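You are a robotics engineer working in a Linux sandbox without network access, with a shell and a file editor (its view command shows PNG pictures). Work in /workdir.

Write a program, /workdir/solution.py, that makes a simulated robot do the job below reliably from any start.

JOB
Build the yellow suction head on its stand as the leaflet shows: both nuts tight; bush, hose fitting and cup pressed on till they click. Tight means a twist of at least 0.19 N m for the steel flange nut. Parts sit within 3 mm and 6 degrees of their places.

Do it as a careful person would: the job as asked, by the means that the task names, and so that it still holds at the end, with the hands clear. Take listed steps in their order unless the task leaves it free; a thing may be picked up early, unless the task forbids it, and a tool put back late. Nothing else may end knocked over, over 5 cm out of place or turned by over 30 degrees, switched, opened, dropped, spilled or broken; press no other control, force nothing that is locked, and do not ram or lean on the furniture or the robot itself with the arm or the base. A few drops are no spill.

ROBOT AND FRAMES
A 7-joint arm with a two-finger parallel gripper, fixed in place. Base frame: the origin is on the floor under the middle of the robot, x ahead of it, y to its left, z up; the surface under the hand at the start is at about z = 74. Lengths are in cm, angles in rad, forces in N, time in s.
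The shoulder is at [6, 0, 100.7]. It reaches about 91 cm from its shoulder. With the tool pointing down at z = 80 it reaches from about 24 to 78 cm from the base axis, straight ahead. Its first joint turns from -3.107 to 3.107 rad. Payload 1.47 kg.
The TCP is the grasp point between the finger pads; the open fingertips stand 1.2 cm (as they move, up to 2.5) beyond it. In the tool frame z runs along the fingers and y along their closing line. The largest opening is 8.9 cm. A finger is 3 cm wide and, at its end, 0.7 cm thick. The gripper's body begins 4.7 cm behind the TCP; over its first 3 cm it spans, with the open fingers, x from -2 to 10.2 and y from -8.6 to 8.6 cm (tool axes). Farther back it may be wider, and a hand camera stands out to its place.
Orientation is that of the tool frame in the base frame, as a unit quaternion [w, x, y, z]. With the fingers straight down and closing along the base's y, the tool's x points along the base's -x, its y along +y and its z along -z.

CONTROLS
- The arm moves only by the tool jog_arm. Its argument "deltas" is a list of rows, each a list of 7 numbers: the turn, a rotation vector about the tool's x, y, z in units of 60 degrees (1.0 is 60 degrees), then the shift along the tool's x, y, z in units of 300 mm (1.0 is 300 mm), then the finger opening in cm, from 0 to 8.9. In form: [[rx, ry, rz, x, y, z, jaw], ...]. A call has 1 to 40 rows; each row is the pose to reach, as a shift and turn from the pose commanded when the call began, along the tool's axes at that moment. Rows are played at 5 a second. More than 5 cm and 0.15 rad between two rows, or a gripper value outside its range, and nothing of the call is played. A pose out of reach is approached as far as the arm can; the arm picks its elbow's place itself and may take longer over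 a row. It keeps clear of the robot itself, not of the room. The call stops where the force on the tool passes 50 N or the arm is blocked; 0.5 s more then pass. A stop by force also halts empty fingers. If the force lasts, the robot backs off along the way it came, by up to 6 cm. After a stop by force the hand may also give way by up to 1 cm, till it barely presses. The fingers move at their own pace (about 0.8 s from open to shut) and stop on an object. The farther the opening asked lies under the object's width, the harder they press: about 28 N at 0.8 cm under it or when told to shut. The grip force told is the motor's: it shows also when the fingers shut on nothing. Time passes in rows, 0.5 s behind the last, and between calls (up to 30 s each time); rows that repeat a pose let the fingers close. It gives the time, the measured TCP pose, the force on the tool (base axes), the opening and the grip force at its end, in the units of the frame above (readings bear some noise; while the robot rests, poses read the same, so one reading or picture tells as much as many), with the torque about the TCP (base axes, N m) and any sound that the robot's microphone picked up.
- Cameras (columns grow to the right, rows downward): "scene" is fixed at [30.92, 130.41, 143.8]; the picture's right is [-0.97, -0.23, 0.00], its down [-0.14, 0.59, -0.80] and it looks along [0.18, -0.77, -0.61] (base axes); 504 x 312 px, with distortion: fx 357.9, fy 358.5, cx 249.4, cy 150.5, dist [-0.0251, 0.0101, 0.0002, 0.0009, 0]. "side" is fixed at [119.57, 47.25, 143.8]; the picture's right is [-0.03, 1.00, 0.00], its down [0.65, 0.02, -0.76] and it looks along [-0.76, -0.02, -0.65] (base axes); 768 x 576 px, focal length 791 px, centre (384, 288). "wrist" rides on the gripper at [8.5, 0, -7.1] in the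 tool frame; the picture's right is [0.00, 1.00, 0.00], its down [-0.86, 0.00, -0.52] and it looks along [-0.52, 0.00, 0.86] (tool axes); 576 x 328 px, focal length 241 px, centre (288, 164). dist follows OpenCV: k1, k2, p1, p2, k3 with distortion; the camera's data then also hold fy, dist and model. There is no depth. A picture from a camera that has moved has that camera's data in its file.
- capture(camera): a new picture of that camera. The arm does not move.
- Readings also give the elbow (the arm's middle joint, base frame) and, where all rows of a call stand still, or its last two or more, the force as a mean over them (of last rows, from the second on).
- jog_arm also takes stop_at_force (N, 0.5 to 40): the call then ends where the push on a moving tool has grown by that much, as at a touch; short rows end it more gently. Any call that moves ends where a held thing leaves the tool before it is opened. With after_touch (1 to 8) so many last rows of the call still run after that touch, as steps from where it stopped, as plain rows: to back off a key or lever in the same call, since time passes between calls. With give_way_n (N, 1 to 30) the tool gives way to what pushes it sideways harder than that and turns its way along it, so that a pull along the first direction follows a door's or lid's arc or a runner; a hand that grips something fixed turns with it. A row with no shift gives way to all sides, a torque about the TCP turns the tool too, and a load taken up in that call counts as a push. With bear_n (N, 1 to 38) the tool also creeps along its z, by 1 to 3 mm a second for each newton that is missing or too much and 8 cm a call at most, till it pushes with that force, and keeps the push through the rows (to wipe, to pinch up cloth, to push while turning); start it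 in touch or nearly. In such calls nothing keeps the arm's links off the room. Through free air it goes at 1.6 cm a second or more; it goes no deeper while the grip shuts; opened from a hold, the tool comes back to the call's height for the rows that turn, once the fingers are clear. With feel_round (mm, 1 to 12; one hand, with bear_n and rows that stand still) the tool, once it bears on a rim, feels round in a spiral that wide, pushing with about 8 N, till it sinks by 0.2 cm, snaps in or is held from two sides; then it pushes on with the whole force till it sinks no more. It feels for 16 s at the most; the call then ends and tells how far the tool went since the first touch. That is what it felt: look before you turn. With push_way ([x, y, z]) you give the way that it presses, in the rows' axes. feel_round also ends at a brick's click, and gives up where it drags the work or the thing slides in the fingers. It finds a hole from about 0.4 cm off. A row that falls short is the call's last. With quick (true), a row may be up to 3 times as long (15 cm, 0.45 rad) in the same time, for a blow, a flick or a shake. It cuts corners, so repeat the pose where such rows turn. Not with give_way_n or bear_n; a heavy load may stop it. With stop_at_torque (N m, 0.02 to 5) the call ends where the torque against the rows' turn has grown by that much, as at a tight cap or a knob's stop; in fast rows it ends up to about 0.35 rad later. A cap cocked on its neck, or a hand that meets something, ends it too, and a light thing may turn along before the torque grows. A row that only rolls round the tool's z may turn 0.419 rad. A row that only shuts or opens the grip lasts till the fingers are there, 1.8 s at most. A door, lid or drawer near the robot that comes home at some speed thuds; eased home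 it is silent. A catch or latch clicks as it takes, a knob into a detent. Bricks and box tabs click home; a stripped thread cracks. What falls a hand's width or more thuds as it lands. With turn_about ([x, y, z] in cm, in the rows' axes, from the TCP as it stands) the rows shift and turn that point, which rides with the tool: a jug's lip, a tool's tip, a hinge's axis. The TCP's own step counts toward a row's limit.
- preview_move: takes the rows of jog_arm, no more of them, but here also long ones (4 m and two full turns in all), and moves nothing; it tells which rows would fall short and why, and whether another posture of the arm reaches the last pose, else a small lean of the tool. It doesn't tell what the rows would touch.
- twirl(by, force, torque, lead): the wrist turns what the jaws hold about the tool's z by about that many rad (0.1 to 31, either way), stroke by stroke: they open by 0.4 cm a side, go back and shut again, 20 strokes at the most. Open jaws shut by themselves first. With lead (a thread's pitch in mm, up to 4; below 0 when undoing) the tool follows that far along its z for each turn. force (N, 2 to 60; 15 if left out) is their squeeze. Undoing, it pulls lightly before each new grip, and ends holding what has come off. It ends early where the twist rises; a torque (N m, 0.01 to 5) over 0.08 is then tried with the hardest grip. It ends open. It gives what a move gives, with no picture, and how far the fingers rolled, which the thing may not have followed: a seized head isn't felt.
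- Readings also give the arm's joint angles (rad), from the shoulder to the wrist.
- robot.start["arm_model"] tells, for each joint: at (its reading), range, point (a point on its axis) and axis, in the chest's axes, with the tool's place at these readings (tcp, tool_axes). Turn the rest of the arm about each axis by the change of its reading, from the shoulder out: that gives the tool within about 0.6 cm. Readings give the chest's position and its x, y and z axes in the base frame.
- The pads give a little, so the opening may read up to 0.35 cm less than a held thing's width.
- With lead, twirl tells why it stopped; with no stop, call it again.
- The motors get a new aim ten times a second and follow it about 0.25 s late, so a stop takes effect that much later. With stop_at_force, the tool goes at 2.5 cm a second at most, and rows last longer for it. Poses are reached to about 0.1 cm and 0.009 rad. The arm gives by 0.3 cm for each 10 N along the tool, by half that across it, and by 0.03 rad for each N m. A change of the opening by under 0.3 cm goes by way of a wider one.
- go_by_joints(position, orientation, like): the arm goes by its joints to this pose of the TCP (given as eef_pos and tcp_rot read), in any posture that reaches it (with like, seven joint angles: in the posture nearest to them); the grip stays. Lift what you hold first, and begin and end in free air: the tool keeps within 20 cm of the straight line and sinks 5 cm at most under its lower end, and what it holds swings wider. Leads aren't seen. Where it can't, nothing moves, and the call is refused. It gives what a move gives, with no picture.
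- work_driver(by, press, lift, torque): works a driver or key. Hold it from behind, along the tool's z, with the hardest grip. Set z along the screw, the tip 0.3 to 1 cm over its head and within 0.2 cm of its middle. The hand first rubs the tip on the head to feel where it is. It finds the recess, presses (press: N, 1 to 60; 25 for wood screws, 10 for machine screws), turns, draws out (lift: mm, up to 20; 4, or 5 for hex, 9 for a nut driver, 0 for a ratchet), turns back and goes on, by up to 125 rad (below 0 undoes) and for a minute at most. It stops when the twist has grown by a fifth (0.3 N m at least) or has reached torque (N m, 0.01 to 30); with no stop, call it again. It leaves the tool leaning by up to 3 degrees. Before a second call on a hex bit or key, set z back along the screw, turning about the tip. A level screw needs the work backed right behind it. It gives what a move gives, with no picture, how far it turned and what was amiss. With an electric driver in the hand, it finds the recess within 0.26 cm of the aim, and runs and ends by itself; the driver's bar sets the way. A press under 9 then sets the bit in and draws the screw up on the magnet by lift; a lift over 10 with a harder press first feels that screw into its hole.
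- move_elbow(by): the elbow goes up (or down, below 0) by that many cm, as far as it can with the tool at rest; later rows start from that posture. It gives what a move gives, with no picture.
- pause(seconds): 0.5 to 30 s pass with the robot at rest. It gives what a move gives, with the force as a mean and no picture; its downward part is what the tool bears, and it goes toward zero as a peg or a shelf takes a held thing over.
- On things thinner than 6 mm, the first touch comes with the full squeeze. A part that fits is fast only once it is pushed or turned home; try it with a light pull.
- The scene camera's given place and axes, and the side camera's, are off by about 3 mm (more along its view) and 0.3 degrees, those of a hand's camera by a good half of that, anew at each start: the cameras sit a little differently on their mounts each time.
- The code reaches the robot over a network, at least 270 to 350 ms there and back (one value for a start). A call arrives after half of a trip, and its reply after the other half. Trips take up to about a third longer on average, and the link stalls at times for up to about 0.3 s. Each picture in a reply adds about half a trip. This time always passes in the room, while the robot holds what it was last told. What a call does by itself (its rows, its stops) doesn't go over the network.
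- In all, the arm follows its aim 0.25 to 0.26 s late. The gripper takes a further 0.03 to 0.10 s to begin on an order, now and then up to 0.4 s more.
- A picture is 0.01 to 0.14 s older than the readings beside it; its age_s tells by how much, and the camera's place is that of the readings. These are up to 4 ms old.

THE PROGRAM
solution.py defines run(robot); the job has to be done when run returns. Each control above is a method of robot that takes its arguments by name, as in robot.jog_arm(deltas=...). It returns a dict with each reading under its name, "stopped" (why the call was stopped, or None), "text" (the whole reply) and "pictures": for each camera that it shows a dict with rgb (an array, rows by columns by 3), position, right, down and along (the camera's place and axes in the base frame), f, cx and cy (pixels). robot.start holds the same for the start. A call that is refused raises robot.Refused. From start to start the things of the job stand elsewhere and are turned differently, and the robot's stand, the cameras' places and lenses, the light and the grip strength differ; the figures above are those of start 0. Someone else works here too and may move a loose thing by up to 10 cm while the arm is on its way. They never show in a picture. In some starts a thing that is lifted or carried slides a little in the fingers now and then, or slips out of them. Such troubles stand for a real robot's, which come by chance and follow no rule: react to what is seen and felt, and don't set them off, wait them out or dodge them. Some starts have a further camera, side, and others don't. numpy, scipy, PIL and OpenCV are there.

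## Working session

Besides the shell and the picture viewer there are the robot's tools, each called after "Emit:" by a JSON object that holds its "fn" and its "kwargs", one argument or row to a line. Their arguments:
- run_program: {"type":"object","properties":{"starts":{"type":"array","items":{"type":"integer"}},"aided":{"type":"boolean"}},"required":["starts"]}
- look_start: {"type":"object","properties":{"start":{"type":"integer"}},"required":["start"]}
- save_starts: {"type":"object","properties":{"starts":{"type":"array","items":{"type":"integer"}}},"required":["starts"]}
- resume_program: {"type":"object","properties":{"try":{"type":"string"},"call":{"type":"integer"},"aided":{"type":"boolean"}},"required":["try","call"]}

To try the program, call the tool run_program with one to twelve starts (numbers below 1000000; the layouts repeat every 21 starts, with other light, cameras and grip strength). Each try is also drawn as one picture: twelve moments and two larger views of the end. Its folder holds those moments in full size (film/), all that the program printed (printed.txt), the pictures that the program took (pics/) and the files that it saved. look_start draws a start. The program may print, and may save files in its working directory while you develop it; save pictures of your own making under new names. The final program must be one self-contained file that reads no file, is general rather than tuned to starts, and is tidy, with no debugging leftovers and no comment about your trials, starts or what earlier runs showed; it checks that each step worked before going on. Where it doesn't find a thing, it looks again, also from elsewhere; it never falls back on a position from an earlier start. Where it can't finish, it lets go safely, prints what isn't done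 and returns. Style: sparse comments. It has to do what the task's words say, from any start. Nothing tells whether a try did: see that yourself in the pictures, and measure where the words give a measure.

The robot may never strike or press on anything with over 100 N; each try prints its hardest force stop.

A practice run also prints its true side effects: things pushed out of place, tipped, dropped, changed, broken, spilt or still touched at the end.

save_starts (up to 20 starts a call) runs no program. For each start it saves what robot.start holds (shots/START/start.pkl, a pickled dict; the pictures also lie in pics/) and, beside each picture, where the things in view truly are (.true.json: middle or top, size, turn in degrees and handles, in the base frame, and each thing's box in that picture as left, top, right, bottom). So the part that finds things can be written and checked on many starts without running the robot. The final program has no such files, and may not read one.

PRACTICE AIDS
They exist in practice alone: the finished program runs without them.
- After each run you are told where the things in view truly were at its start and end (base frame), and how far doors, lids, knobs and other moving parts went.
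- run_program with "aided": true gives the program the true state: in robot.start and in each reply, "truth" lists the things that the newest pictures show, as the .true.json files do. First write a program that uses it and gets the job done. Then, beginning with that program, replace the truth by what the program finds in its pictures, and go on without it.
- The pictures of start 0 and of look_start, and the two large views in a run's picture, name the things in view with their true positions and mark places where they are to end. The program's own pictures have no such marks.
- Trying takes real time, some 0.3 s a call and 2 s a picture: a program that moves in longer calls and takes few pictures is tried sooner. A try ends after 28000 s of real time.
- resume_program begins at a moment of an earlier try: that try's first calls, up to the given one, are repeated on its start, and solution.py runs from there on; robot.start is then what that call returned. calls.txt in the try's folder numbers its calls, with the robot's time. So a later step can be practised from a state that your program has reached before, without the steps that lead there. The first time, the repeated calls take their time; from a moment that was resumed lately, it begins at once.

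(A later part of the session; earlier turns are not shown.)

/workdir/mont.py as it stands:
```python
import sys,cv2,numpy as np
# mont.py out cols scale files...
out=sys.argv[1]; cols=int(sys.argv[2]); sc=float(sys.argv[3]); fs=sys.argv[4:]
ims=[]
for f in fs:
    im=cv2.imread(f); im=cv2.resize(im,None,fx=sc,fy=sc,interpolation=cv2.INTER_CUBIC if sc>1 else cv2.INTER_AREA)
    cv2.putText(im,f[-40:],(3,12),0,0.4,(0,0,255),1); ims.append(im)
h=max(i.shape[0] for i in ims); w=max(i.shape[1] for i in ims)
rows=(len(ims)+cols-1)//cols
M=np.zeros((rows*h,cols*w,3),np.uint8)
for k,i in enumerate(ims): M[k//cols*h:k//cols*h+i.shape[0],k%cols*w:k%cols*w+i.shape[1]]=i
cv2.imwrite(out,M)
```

View /workdir/v/a.png

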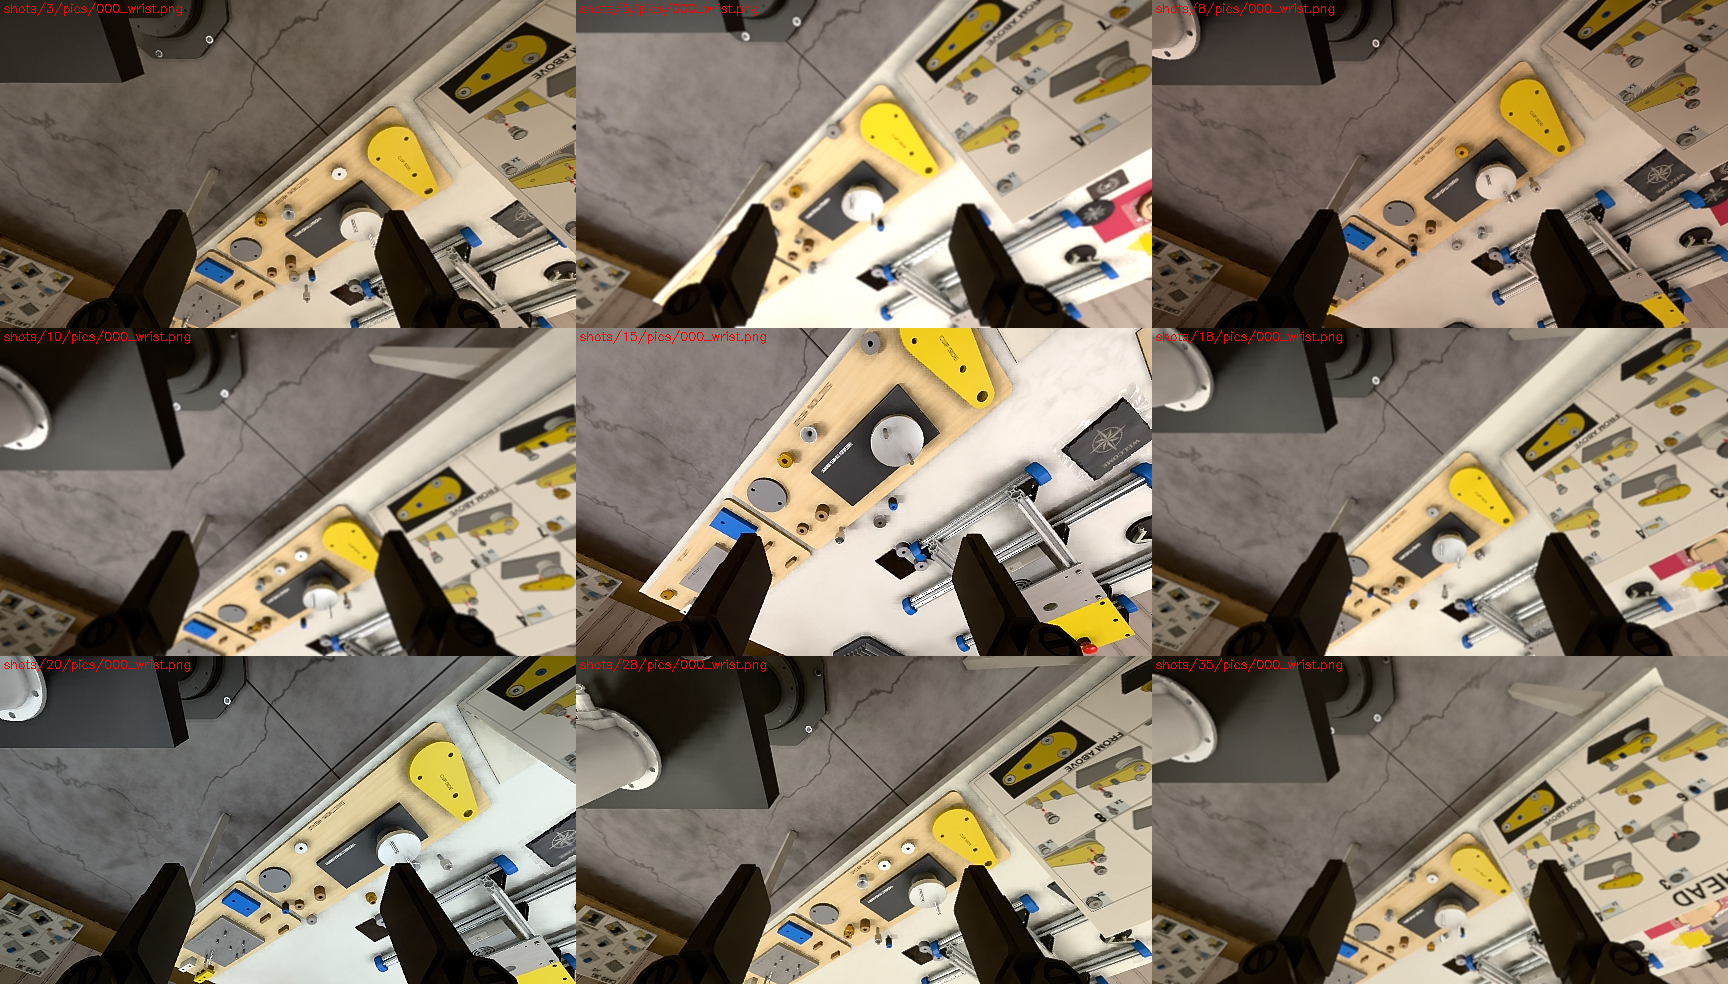

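```bash
cd /workdir; mkdir -p dev; cat > dev/base.py <<'E'
import numpy as np, cv2, pickle, json
from scipy.spatial.transform import Rotation as Rot
np.set_printoptions(precision=3, suppress=True, linewidth=160)
Z=np.array([0,0,1.])
CAM_P=np.array([8.5,0,-7.1]); CAM_R=np.array([[0,1,0],[-0.8558,0,-0.5174],[-0.5174,0,0.8558]]).T
def unit(v): v=np.asarray(v,float); return v/np.linalg.norm(v)
def q2m(q): return Rot.from_quat([q[1],q[2],q[3],q[0]]).as_matrix()
def m2q(R): q=Rot.from_matrix(R).as_quat(); return [float(q[3]),float(q[0]),float(q[1]),float(q[2])]
def down(yaw,pitch=0):
    a=np.radians(yaw); x=np.array([np.cos(a),np.sin(a),0]); z=-Z
    R=np.column_stack([x,np.cross(z,x),z])
    return R@Rot.from_rotvec([0,np.radians(pitch),0]).as_matrix()
class Arm:
    def __init__(s,robot):
        s.r=robot; s.take(robot.start); s.jaw=min(8.9,robot.start['width']); s.n=0
    def take(s,o):
        s.o=o
        if 'eef_pos' in o:
            s.p=np.array(o['eef_pos'],float); s.R=q2m(o['tcp_rot'])
        return o
    def rows(s,poses,step=4.0,turn=0.13):
        rows=[]; p0,R0,j0=s.p,s.R,s.jaw
        for p,R,j in poses:
            p=p0 if p is None else np.asarray(p,float); R=R0 if R is None else R; j=j0 if j is None else j
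            rv=Rot.from_matrix(R0.T@R).as_rotvec()
            n=max(1,int(np.ceil(np.linalg.norm(p-p0)/step)),int(np.ceil(np.linalg.norm(rv)/turn)))
            for k in range(1,n+1):
                rows.append((p0+(p-p0)*k/n,R0@Rot.from_rotvec(rv*k/n).as_matrix(),j))
            p0,R0,j0=p,R,j
        return rows
    def play(s,rows,**kw):
        while rows:
            part,rows=rows[:40],rows[40:]
            d=[[*(Rot.from_matrix(s.R.T@R).as_rotvec()/(np.pi/3)).tolist(),*(s.R.T@(p-s.p)/30).tolist(),float(j)] for p,R,j in part]
            s.jaw=part[-1][2]
            o=s.take(s.r.jog_arm(deltas=d,**kw))
            if o['stopped']: print('STOP',o['stopped']); break
        return o
    def go(s,p=None,R=None,j=None,step=4.0,turn=0.13,hold=0,**kw):
        rows=s.rows([(p,R,j)],step,turn); rows+=[rows[-1]]*hold
        return s.play(rows,**kw)
    def snap(s,name,cam='wrist'):
        o=s.r.capture(camera=cam); pic=o['pictures'][cam]
        pickle.dump(dict(pic=pic,p=s.p,R=s.R,truth=o.get('truth'),w=s.o.get('width')),open(f'{name}.pkl','wb'))
        return pic
    def cam_pose(s,target,dist,yaw,pitch):
        R=down(yaw,pitch); along=R@CAM_R[:,2]
        return np.asarray(target)-along*dist-R@CAM_P,R
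U=unit([1,-1,0]); V=unit([1,1,0])
E
cat > dev/t1.py <<'E'
def run(robot):
    a=Arm(robot)
    L=np.array([19.1,66.7,85.1]); n=unit(-V*0.8+Z*0.6); up=unit(V*0.6+Z*0.8)
    o=a.go([25,35,108],down(110)); print(o['text']); print(o.keys(), list(o.get('pictures',{})))
    a.go([10,45,105],down(45))
    for i,(du,dv,d) in enumerate([(0,0,27),(-8,4,18),(8,4,18),(8,-5,18),(-8,-5,18)]):
        pitch=75 if False else 0
        # camera looks back toward the tool, so the tool is pitched forward
        for yaw,pitch in [(45,84)]:
            p,R=a.cam_pose(L+du*U+dv*up,d,yaw,pitch if dv>=0 else 70)
            print(p,R@CAM_R[:,2])
            o=a.go(p,R,hold=1); print(o['text'])
            a.snap(f'leaf{i}')
E
cat dev/base.py dev/t1.py > solution.py; python3 -c "
exec(open('dev/base.py').read())
for yaw,p in [(45,84),(45,-84),(45,22),(45,-22),(225,22),(225,-22)]:
  R=down(yaw,p); print(yaw,p,'z',R[:,2],'along',R@CAM_R[:,2],'cam',R@CAM_P)
"
```

```text
45 84 z [ 0.703  0.703 -0.105] along [ 0.564  0.564 -0.604] cam [-4.365 -4.365  9.196]
45 -84 z [-0.703 -0.703 -0.105] along [-0.64  -0.64   0.425] cam [ 5.621  5.621 -7.711]
45 22 z [ 0.265  0.265 -0.927] along [-0.113 -0.113 -0.987] cam [3.692 3.692 9.767]
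45 -22 z [-0.265 -0.265 -0.927] along [-0.566 -0.566 -0.6  ] cam [7.453 7.453 3.399]
225 22 z [-0.265 -0.265 -0.927] along [ 0.113  0.113 -0.987] cam [-3.692 -3.692  9.767]
225 -22 z [ 0.265  0.265 -0.927] along [ 0.566  0.566 -0.6  ] cam [-7.453 -7.453  3.399]
```

```bash
cd /workdir; cat > dev/t1.py <<'E'
def run(robot):
    a=Arm(robot)
    L=np.array([19.1,66.7,85.1]); n=unit(-V*0.8+Z*0.6); up=unit(V*0.6+Z*0.8)
    o=a.go([15,45,110],down(200)); print(o['text']); print(o.keys(), list(o.get('pictures',{})))
    for i,(du,dv,d) in enumerate([(0,2,25),(-8,6,17),(8,6,17),(8,-3,17),(-8,-3,17)]):
            p,R=a.cam_pose(L+du*U+dv*up,d,225,-22)
            print(p,R@CAM_R[:,2])
            o=a.go(p,R,hold=1); print(o['text'])
            a.snap(f'leaf{i}')
    a.go([15,45,110],down(200))
    a.go([35,35,105],down(135))
    o=a.go([40,30,100],down(45)); print(o['text'])
    B=np.array([48.8,38.2,75])
    for i,(du,dv) in enumerate([(-13,0),(0,0),(13,0),(13,9),(0,9)]):
        p,R=a.cam_pose(B+du*U+dv*V,22,45,20)
        o=a.go(p,R,hold=1); print(o['text'])
        a.snap(f'top{i}')
E
cat dev/base.py dev/t1.py > solution.py
```

```text
(no output)
```

Emit:
{"fn": "run_program", "kwargs": {
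  "starts": [0],
  "aided": true
}}

```text
start 0: the program ran to its end; ended at 36 s after 24 calls; force stops 0; side effects: none; picture: runs/004_start0/film.png
truly, at the start (base frame, cm): flange disc middle [57.6, 22.3, 75.2], turned -35.0 degrees; suction arm middle [36.0, 50.6, 76.1], turned 45.0 degrees; cup stem middle [67.0, 30.9, 76.9], turned 95.0 degrees; steel flange nut middle [41.6, 36.6, 75.5], turned 57.0 degrees; steel flange nut middle [59.3, 43.7, 75.1], turned 134.0 degrees; guide bush middle [47.6, 27.0, 75.8], turned 26.0 degrees; hose fitting middle [65.6, 39.9, 75.4], turned -94.0 degrees; suction cup middle [72.2, 36.0, 75.1], turned -57.0 degrees; flange stand middle [49.4, 40.7, 78.7], turned -45.0 degrees; suction head board middle [48.8, 38.2, 75.5], turned -45.0 degrees; suction head leaflet middle [19.1, 66.7, 85.1], turned -45.0 degrees; riser block middle [64.5, 14.6, 75.4], turned -43.0 degrees
truly, at the end (base frame, cm): flange disc middle [57.6, 22.3, 75.2], turned -35.0 degrees; suction arm middle [36.0, 50.6, 76.1], turned 45.0 degrees; cup stem middle [67.0, 30.9, 76.9], turned 95.0 degrees; steel flange nut middle [41.6, 36.6, 75.5], turned 57.0 degrees; steel flange nut middle [59.3, 43.7, 75.1], turned 134.0 degrees; guide bush middle [47.6, 27.0, 75.8], turned 26.0 degrees; hose fitting middle [65.6, 39.9, 75.4], turned -94.0 degrees; suction cup middle [72.2, 36.0, 75.1], turned -57.0 degrees; flange stand middle [49.4, 40.7, 78.7], turned -45.0 degrees; suction head board middle [48.8, 38.2, 75.5], turned -45.0 degrees; grey spacer middle [71.0, 47.5, 74.8], turned -45.0 degrees; metal card middle [76.2, 46.7, 74.3], turned -45.0 degrees; grey spacer middle [75.1, 51.7, 74.8], turned -45.0 degrees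; metal card middle [76.2, 46.7, 74.2], turned -45.0 degrees; metal card middle [76.2, 46.7, 74.1], turned -46.0 degrees; metal card middle [76.2, 46.6, 74.0], turned -45.0 degrees
, [0.0, 0.0, 1.0]]
t: 23.3
eef_pos: [39.89, 30.01, 99.93]
tcp_rot: [0.001, 0.925, 0.38, -0.002]
force: [-0.3, -0.9, -0.5]
torque: [0.04, -0.01, 0.03]
width: 8.88
grasp_force: 0.1
joint angles: [0.565, -0.073, 0.155, 2.028, 0.012, 1.189, -0.065]
elbow: [8.01, 2.41, 130.49]
joints allow a turn about the tool's z of: [3.142, -2.967]
chest position: [0.02, 0.01, 100.7]
chest axes: [[1.0, 0.0, 0.0], [0.0, 1.0, 0.0], [0.0, 0.0, 1.0]]
t: 25.6
eef_pos: [38.62, 46.36, 86.92]
tcp_rot: [-0.067, 0.91, 0.378, 0.16]
force: [0.0, 0.5, 0.5]
torque: [0.01, 0.01, 0.01]
width: 8.88
grasp_force: 0.1
joint angles: [0.824, 0.258, 0.141, 2.143, -0.236, 0.408, 0.368]
elbow: [13.98, 9.72, 127.61]
joints allow a turn about the tool's z of: [3.665, -4.014]
chest position: [0.02, 0.01, 100.7]
chest axes: [[1.0, 0.0001, 0.0], [-0.0001, 1.0, 0.0], [0.0, 0.0, 1.0]]
t: 27.9
eef_pos: [47.94, 37.19, 87.27]
tcp_rot: [-0.067, 0.91, 0.378, 0.16]
force: [-0.2, 0.0, -0.3]
torque: [0.01, 0.04, -0.02]
width: 8.88
grasp_force: 0.0
joint angles: [0.555, 0.232, 0.168, 2.176, -0.033, 0.389, -0.049]
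elbow: [15.65, 6.97, 128.15]
joints allow a turn about the tool's z of: [3.84, -3.665]
chest position: [0.02, 0.01, 100.7]
chest axes: [[1.0, -0.0001, 0.0], [0.0001, 1.0, 0.0], [0.0, 0.0, 1.0]]
t: 30.4
eef_pos: [56.95, 28.24, 87.21]
tcp_rot: [-0.066, 0.909, 0.377, 0.164]
force: [1.1, 0.1, -0.1]
torque: [0.03, -0.01, -0.02]
width: 8.88
grasp_force: 0.1
joint angles: [0.316, 0.298, 0.18, 2.082, 0.122, 0.428, -0.41]
elbow: [18.66, 5.07, 127.39]
joints allow a turn about the tool's z of: [4.014, -3.491]
chest position: [0.02, 0.01, 100.7]
chest axes: [[1.0, 0.0, 0.0], [0.0, 1.0, 0.0], [0.0, 0.0, 1.0]]
t: 32.6
eef_pos: [63.56, 34.53, 86.76]
tcp_rot: [-0.067, 0.91, 0.377, 0.16]
force: [-0.6, -0.3, -0.2]
torque: [0.02, -0.01, 0.01]
width: 8.88
grasp_force: 0.0
joint angles: [0.403, 0.569, 0.14, 1.674, 0.035, 0.567, -0.304]
elbow: [24.39, 8.91, 122.94]
joints allow a turn about the tool's z of: [3.84, -3.316]
chest position: [0.02, 0.01, 100.7]
chest axes: [[1.0, 0.0, 0.0], [0.0, 1.0, 0.0], [0.0, 0.0, 1.0]]
t: 35.1
eef_pos: [54.28, 43.38, 86.67]
tcp_rot: [-0.067, 0.91, 0.377, 0.161]
force: [0.5, -0.1, 0.2]
torque: [-0.01, -0.01, 0.01]
width: 8.88
grasp_force: 0.1
joint angles: [0.632, 0.496, 0.105, 1.799, -0.054, 0.501, -0.026]
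elbow: [20.58, 11.55, 124.17]
joints allow a turn about the tool's z of: [3.665, -3.665]
chest position: [0.02, 0.01, 100.7]
chest axes: [[1.0, 0.0, 0.0], [0.0, 1.0, 0.0], [0.0, 0.0, 1.0]]
```

```bash
cd /workdir; ls -R runs/004_start0 | head -70; head -30 runs/004_start0/printed.txt; cat runs/004_start0/calls.txt | head -30
```

```text
runs/004_start0:
calls.txt
film
film.png
leaf0.pkl
leaf1.pkl
leaf2.pkl
leaf3.pkl
leaf4.pkl
pics
printed.txt
solution.py
top0.pkl
top1.pkl
top2.pkl
top3.pkl
top4.pkl

runs/004_start0/film:
00_0s.png
01_5s.png
02_5s.png
03_12s.png
04_12s.png
05_17s.png
06_17s.png
07_23s.png
08_23s.png
09_31s.png
10_31s.png
11_36s.png

runs/004_start0/pics:
000_scene.json
000_scene.png
000_side.json
000_side.png
000_wrist.json
000_wrist.png
003_wrist.json
003_wrist.png
006_wrist.json
006_wrist.png
008_wrist.json
008_wrist.png
011_wrist.json
011_wrist.png
013_wrist.json
013_wrist.png
020_wrist.json
020_wrist.png
022_wrist.json
022_wrist.png
025_wrist.json
025_wrist.png
027_wrist.json
027_wrist.png
029_wrist.json
029_wrist.png
t: 2.6
eef_pos: [15.09, 44.84, 110.14]
tcp_rot: [0.002, -0.171, 0.985, 0.001]
force: [0.7, -0.3, 0.2]
torque: [0.0, 0.05, -0.01]
width: 8.88
grasp_force: 0.1
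joint angles: [1.051, -0.072, 0.307, 1.733, 0.019, 1.473, -2.131]
elbow: [6.15, 3.27, 130.27]
joints allow a turn about the tool's z of: [5.236, -0.873]
chest position: [0.03, 0.01, 100.7]
chest axes: [[1.0, 0.0, -0.0001], [0.0, 1.0, 0.0], [0.0001, 0.0, 1.0]]
dict_keys(['stopped', 'text', 't', 'eef_pos', 'tcp_rot', 'force', 'torque', 'width', 'grasp_force', 'joint angles', 'elbow', "joints allow a turn about the tool's z of", 'chest position', 'chest axes', 'truth', 'pictures']) []
[13.254 60.854 98.293] [ 0.566  0.566 -0.6  ]
t: 4.8
eef_pos: [13.07, 61.03, 98.2]
tcp_rot: [0.174, -0.379, 0.906, 0.072]
force: [0.1, -0.3, 0.1]
torque: [0.01, -0.02, 0.0]
width: 8.88
grasp_force: 0.1
joint angles: [1.182, 0.302, 0.396, 1.733, -0.482, 0.902, -2.129]
elbow: [9.2, 13.11, 126.93]
joints allow a turn about the tool's z of: [5.411, -1.047]
chest position: [0.02, 0.01, 100.7]
chest axes: [[1.0, 0.0, 0.0], [0.0, 1.0, 0.0], [0.0, 0.0, 1.0]]
[13.822 72.735 96.695] [ 0.566  0.566 -0.6  ]
t: 7.2
eef_pos: [13.86, 72.71, 96.73]
tcp_rot: [0.177, -0.375, 0.907, 0.073]
1 2.6 s jog_arm
2 4.8 s jog_arm
3 5.2 s capture
4 7.2 s jog_arm
5 7.5 s capture
6 9.5 s jog_arm
7 9.9 s capture
8 11.8 s jog_arm
9 12.1 s capture
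10 14.2 s jog_arm
11 14.5 s capture
12 17.3 s jog_arm
13 19.9 s jog_arm
14 23.3 s jog_arm
15 25.6 s jog_arm
16 25.9 s capture
17 27.9 s jog_arm
18 28.2 s capture
19 30.4 s jog_arm
20 30.8 s capture
21 32.6 s jog_arm
22 33.0 s capture
23 35.1 s jog_arm
24 35.5 s capture
```

```bash
cd /workdir; python3 -c "
import cv2,numpy as np
ims=[cv2.resize(cv2.imread(f'runs/004_start0/pics/{n}_wrist.png')[::-1,::-1],None,fx=2.6,fy=2.6,interpolation=cv2.INTER_CUBIC) for n in ['003','006','008','011','013']]
for i,m in enumerate(ims): cv2.imwrite(f'v/l{i}.png',m)
"
```

```text
(no output)
```

View /workdir/v/l0.png

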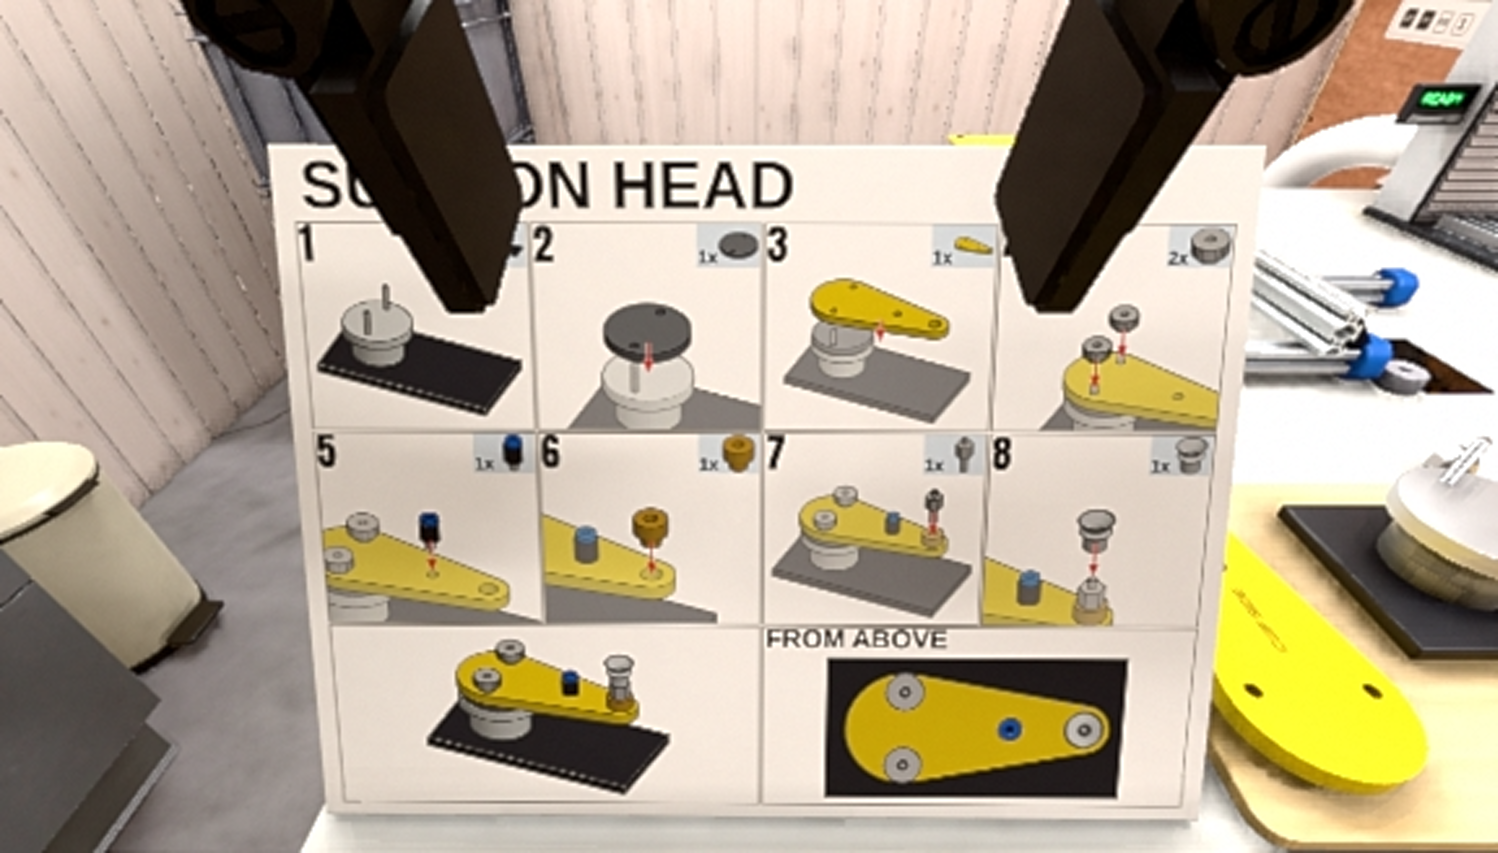

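View /workdir/v/l1.png

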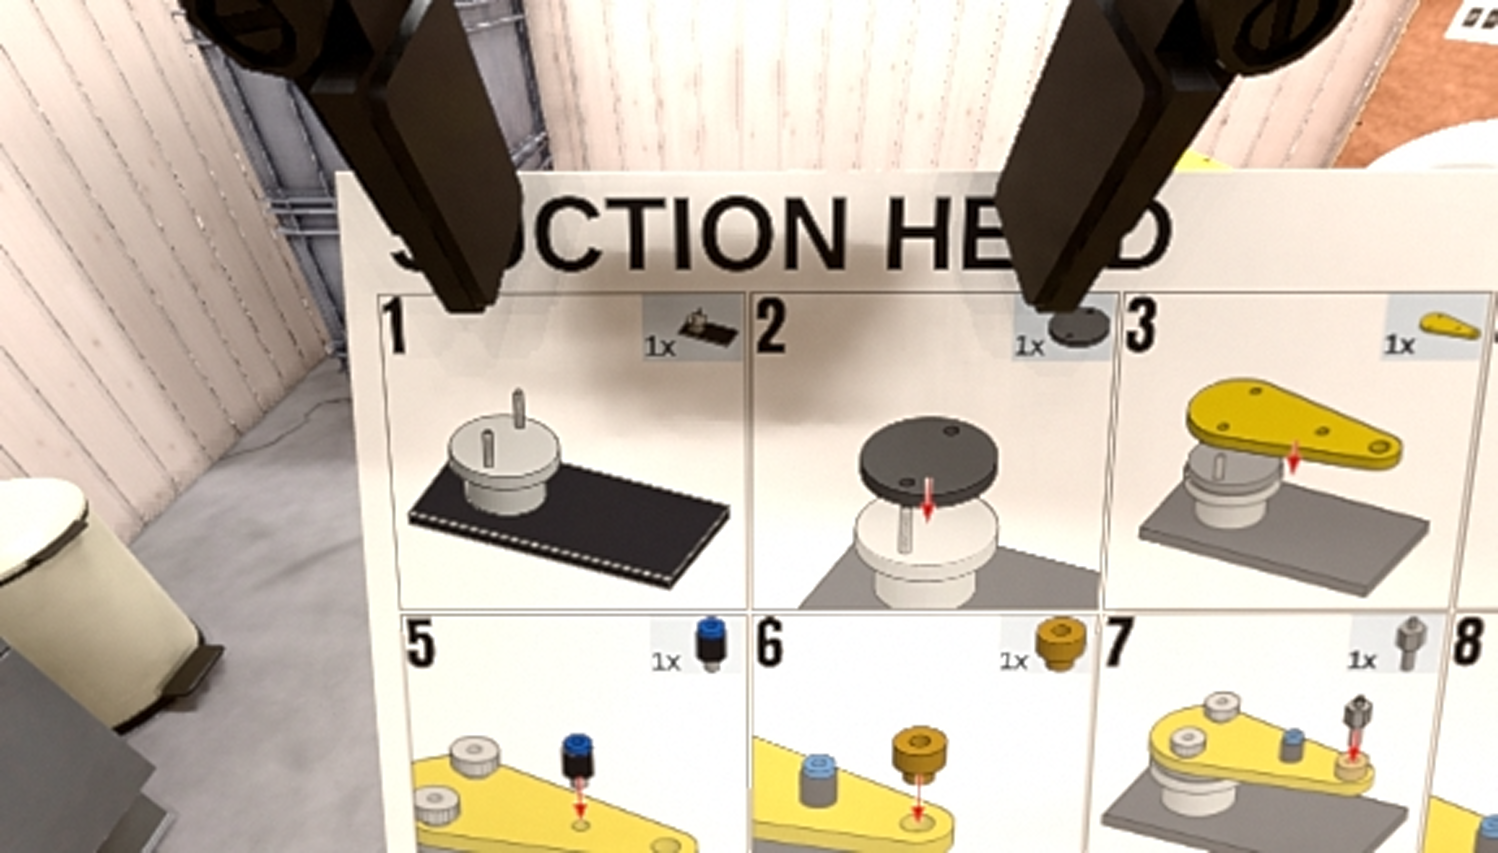

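View /workdir/v/l2.png

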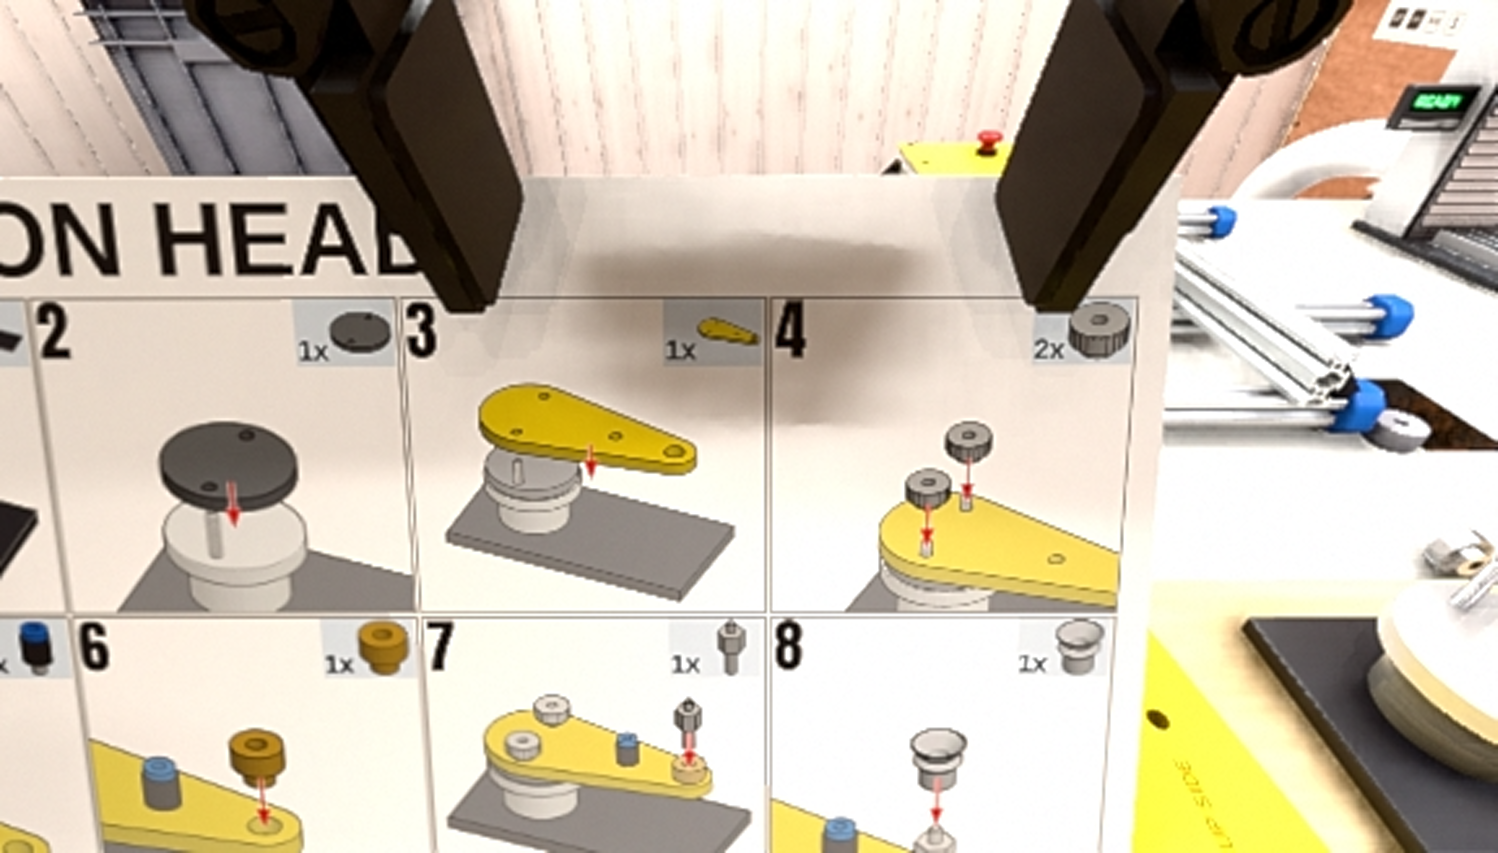

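View /workdir/v/l3.png

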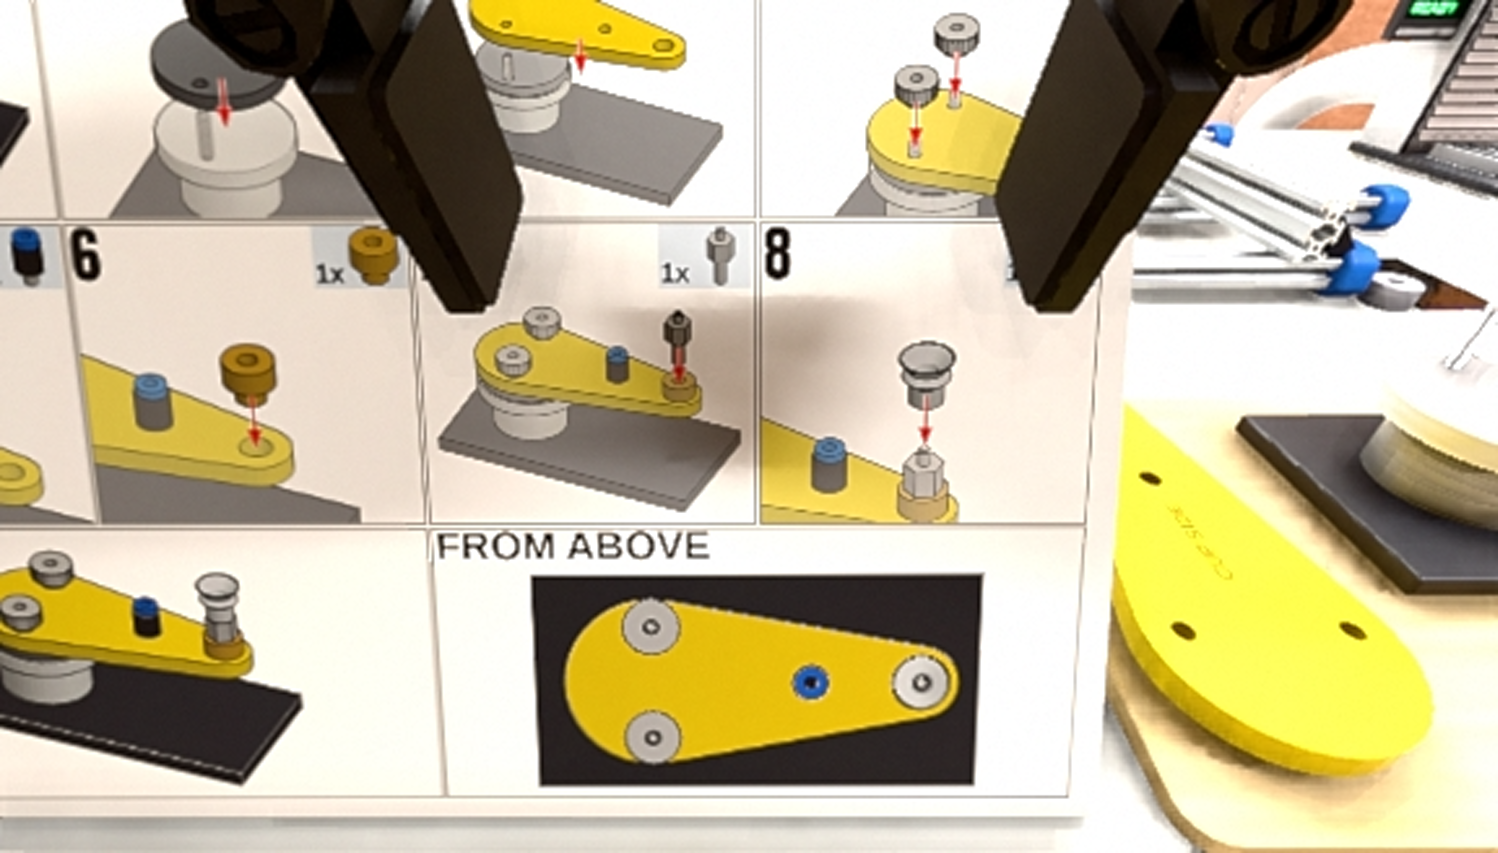

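```bash
cd /workdir; python3 mont.py v/a.png 2 1.6 runs/004_start0/pics/0{20,22,25,27}_wrist.png
```

```text
(no output)
```

View /workdir/v/a.png

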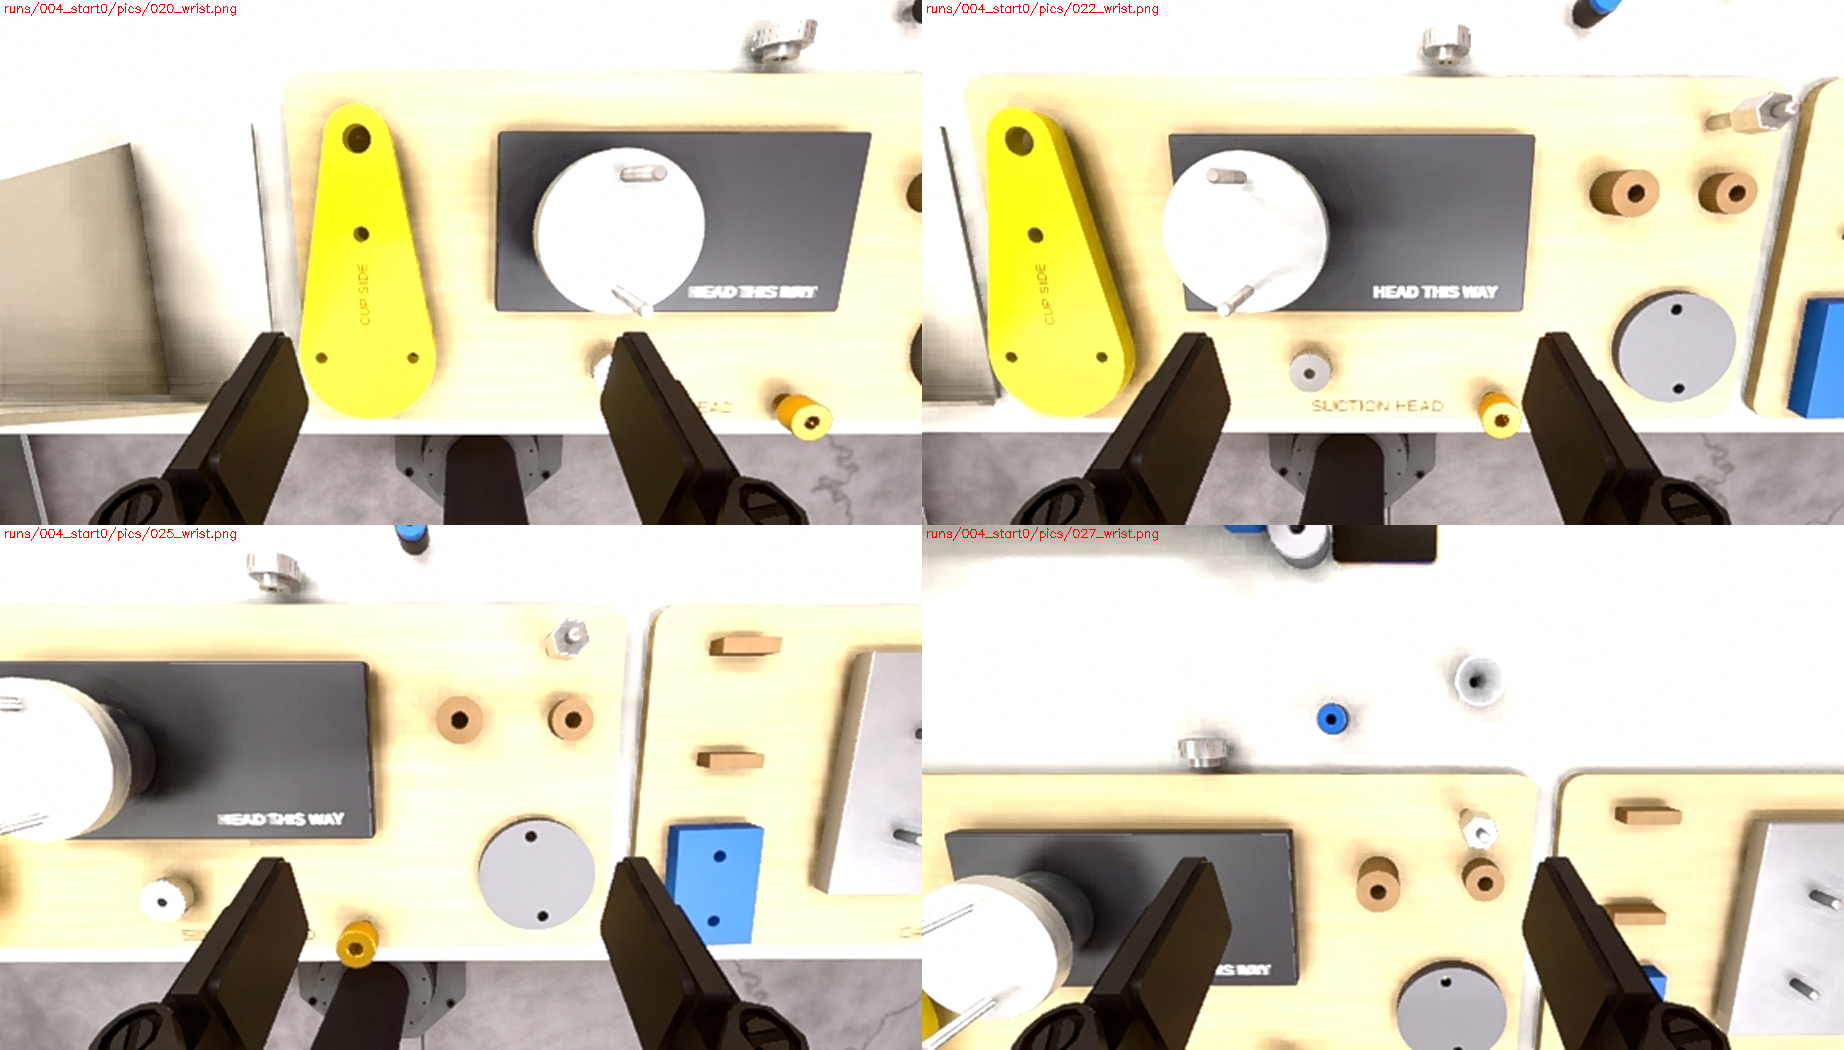

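```bash
cd /workdir; cat > dev/t2.py <<'E'
def run(robot):
    a=Arm(robot)
    a.go([30,40,105],down(110)); a.go([35,40,100],down(45))
    B=np.array([41.7,52.3,75])
    k=0
    def view(name,t,d,yaw,pitch):
        p,R=a.cam_pose(t,d,yaw,pitch)
        a.go([*a.p[:2],max(a.p[2],88)]); a.go([*p[:2],max(p[2],88)],R); a.go(p,R,hold=2); a.snap(name); print(name,p,a.p)
    T=dict(stem=[65,49.9,76.1],fit=[57.2,50.7,76.2],nut=[59.1,46.8,75.5],bush=[40.9,40.3,75.8],cup=[39,45.4,75.9])
    view('stem_a',T['stem'],14.5,45,-15)
    view('stem_b',T['stem'],15,0,-25)
    view('fit_a',T['fit'],15,20,-25)
    view('nut_a',T['nut'],15,-20,-25)
    view('bush_a',T['bush'],15,-60,-25)
    view('cup_a',T['cup'],15,-50,-25)
    view('cup_b',T['cup'],14,-45,25)
    view('disc_a',[50.5,36.4,75.6],14,0,25)
    S=np.array([42.3,54.8,80])-4.9*U
    view('stand_a',S,16,-45,-25)
    view('stand_b',S+Z,15,45,25)
    view('stand_c',S,16,45,-25)
    view('arm_a',[28.9,64.7,76.6],20,135,25)
    a.go([*a.p[:2],92]); 
    P=np.array([62,57,80.])
    P=B+U*12.5+V*-3; P[2]=80
    P=np.array([56.5,58.5,80])
    a.go([*P[:2],92],down(-45)); 
    for w in [8.9,7,5,3,1.5,0]:
        a.go([*P[:2],77.5],down(-45),j=w,hold=4)
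        o=a.go([*P[:2],74],step=0.15,stop_at_force=3)
        print(w,o['width'],o['eef_pos'],o['force'],o['stopped'])
        o=robot.pause(seconds=0.5); a.take(o); print(o['eef_pos'],o['force'])
        a.go([*P[:2],79]); a.snap(f'w{w}'); a.snap(f's{w}','side')
E
cat dev/base.py dev/t2.py > solution.py
```

```text
(no output)
```

Emit:
{"fn": "run_program", "kwargs": {
  "starts": [3],
  "aided": true
}}

```text
start 3: the program crashed; ended at 80 s after 56 calls; force stops 0; side effects: none; picture: runs/005_start3/film.png
truly, at the start (base frame, cm): flange disc middle [50.5, 36.4, 75.2], turned -35.0 degrees; suction arm middle [28.9, 64.7, 76.1], turned 45.0 degrees; cup stem middle [65.0, 49.9, 76.1], turned -99.0 degrees; steel flange nut middle [30.5, 53.9, 75.5], turned -45.0 degrees; steel flange nut middle [59.1, 46.8, 75.5], turned -44.0 degrees; guide bush middle [40.9, 40.3, 75.8], turned -45.0 degrees; hose fitting middle [57.2, 50.7, 76.2], turned 47.0 degrees; suction cup middle [39.0, 45.4, 75.9], turned -45.0 degrees; flange stand middle [42.3, 54.8, 78.7], turned -45.0 degrees; suction head board middle [41.7, 52.3, 75.5], turned -45.0 degrees; suction head leaflet middle [12.6, 81.7, 85.1], turned -45.0 degrees
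truly, at the end (base frame, cm): flange disc middle [50.5, 36.4, 75.2], turned -35.0 degrees; suction arm middle [28.9, 64.7, 76.1], turned 45.0 degrees; cup stem middle [65.0, 49.9, 76.1], turned -99.0 degrees; steel flange nut middle [30.5, 53.9, 75.5], turned -45.0 degrees; steel flange nut middle [59.1, 46.8, 75.5], turned -44.0 degrees; guide bush middle [40.9, 40.3, 75.8], turned -45.0 degrees; hose fitting middle [57.2, 50.7, 76.2], turned 47.0 degrees; suction cup middle [39.0, 45.4, 75.9], turned -45.0 degrees; flange stand middle [42.3, 54.8, 78.7], turned -45.0 degrees; suction head board middle [41.7, 52.3, 75.5], turned -45.0 degrees; grey spacer middle [63.9, 61.6, 74.8], turned -45.0 degrees; grey spacer middle [68.1, 65.8, 74.8], turned -45.0 degrees; metal card middle [69.1, 60.8, 74.3], turned -45.0 degrees; metal card middle [69.1, 60.9, 74.2], turned -45.0 degrees; metal card middle [69.1, 60.7, 74.0], turned -45.0 degrees; suction head leaflet middle [12.6, 81.7, 85.1], turned -45.0 degrees
stem_a [65.29  50.19  81.486] [53.58 46.14 92.54]
stem_b [66.755 49.9   81.612] [53.65 46.06 92.35]
fit_a [58.849 51.3   81.712] [53.57 46.01 92.14]
nut_a [60.749 46.2   81.012] [53.74 45.84 91.83]
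bush_a [41.777 38.78  81.312] [41.83 38.81 81.29]
cup_a [40.128 44.056 81.412] [40.03 44.16 81.46]
cup_b [36.736 47.664 79.793] [36.74 47.7  79.81]
disc_a [47.298 36.4   79.493] [47.25 36.42 79.56]
stand_a [40.663 56.437 86.069] [40.61 56.41 85.96]
stand_b [36.647 56.077 85.887] [36.67 56.04 85.82]
stand_c [40.663 60.093 86.069] [39.39 58.7  87.97]
arm_a [30.709 62.891 86.459] [30.62 62.88 86.48]
Traceback (most recent call last):
  File "solution.py", line 79, in run
    o=a.go([*P[:2],74],step=0.15,stop_at_force=3)
  File "solution.py", line 41, in go
    return s.play(rows,**kw)
           ~~~~~~^^^^^^^^^^^
  File "solution.py", line 36, in play
    o=s.take(s.r.jog_arm(deltas=d,**kw))
             ~~~~~~~~~~~^^^^^^^^^^^^^^^
Refused: row 1 steps farther than a row can; nothing moved
```

```bash
cd /workdir; cat > dev/crop.py <<'E'
import pickle,cv2,numpy as np,sys
def proj(pic,P):
    d=np.asarray(P,float)-pic['position']; z=d@pic['along']
    return np.stack([pic['cx']+pic['f']*(d@pic['right'])/z,pic['cy']+pic['f']*(d@pic['down'])/z],-1)
def crop(pic,P,half=40,sc=5):
    u,v=proj(pic,P)
    M=np.array([[sc,0,(half-u)*sc],[0,sc,(half-v)*sc]])
    return cv2.warpAffine(pic['rgb'][...,::-1].copy(),M,(2*half*sc,2*half*sc),flags=cv2.INTER_CUBIC)
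def grid(ims,cols):
    h=max(i.shape[0] for i in ims); w=max(i.shape[1] for i in ims)
    rows=(len(ims)+cols-1)//cols
    M=np.zeros((rows*h,cols*w,3),np.uint8)
    for k,i in enumerate(ims): M[k//cols*h:k//cols*h+i.shape[0],k%cols*w:k%cols*w+i.shape[1]]=i
    return M
def L(f): return pickle.load(open(f,'rb'))
E
python3 -c "
exec(open('dev/crop.py').read())
r='runs/005_start3/'
ims=[L(r+n+'.pkl')['pic']['rgb'][...,::-1] for n in ['bush_a','cup_b','stand_a','stand_b']]
cv2.imwrite('v/a.png',cv2.resize(grid(ims,2),None,fx=1.5,fy=1.5,interpolation=cv2.INTER_CUBIC))
"
```

```text
(no output)
```

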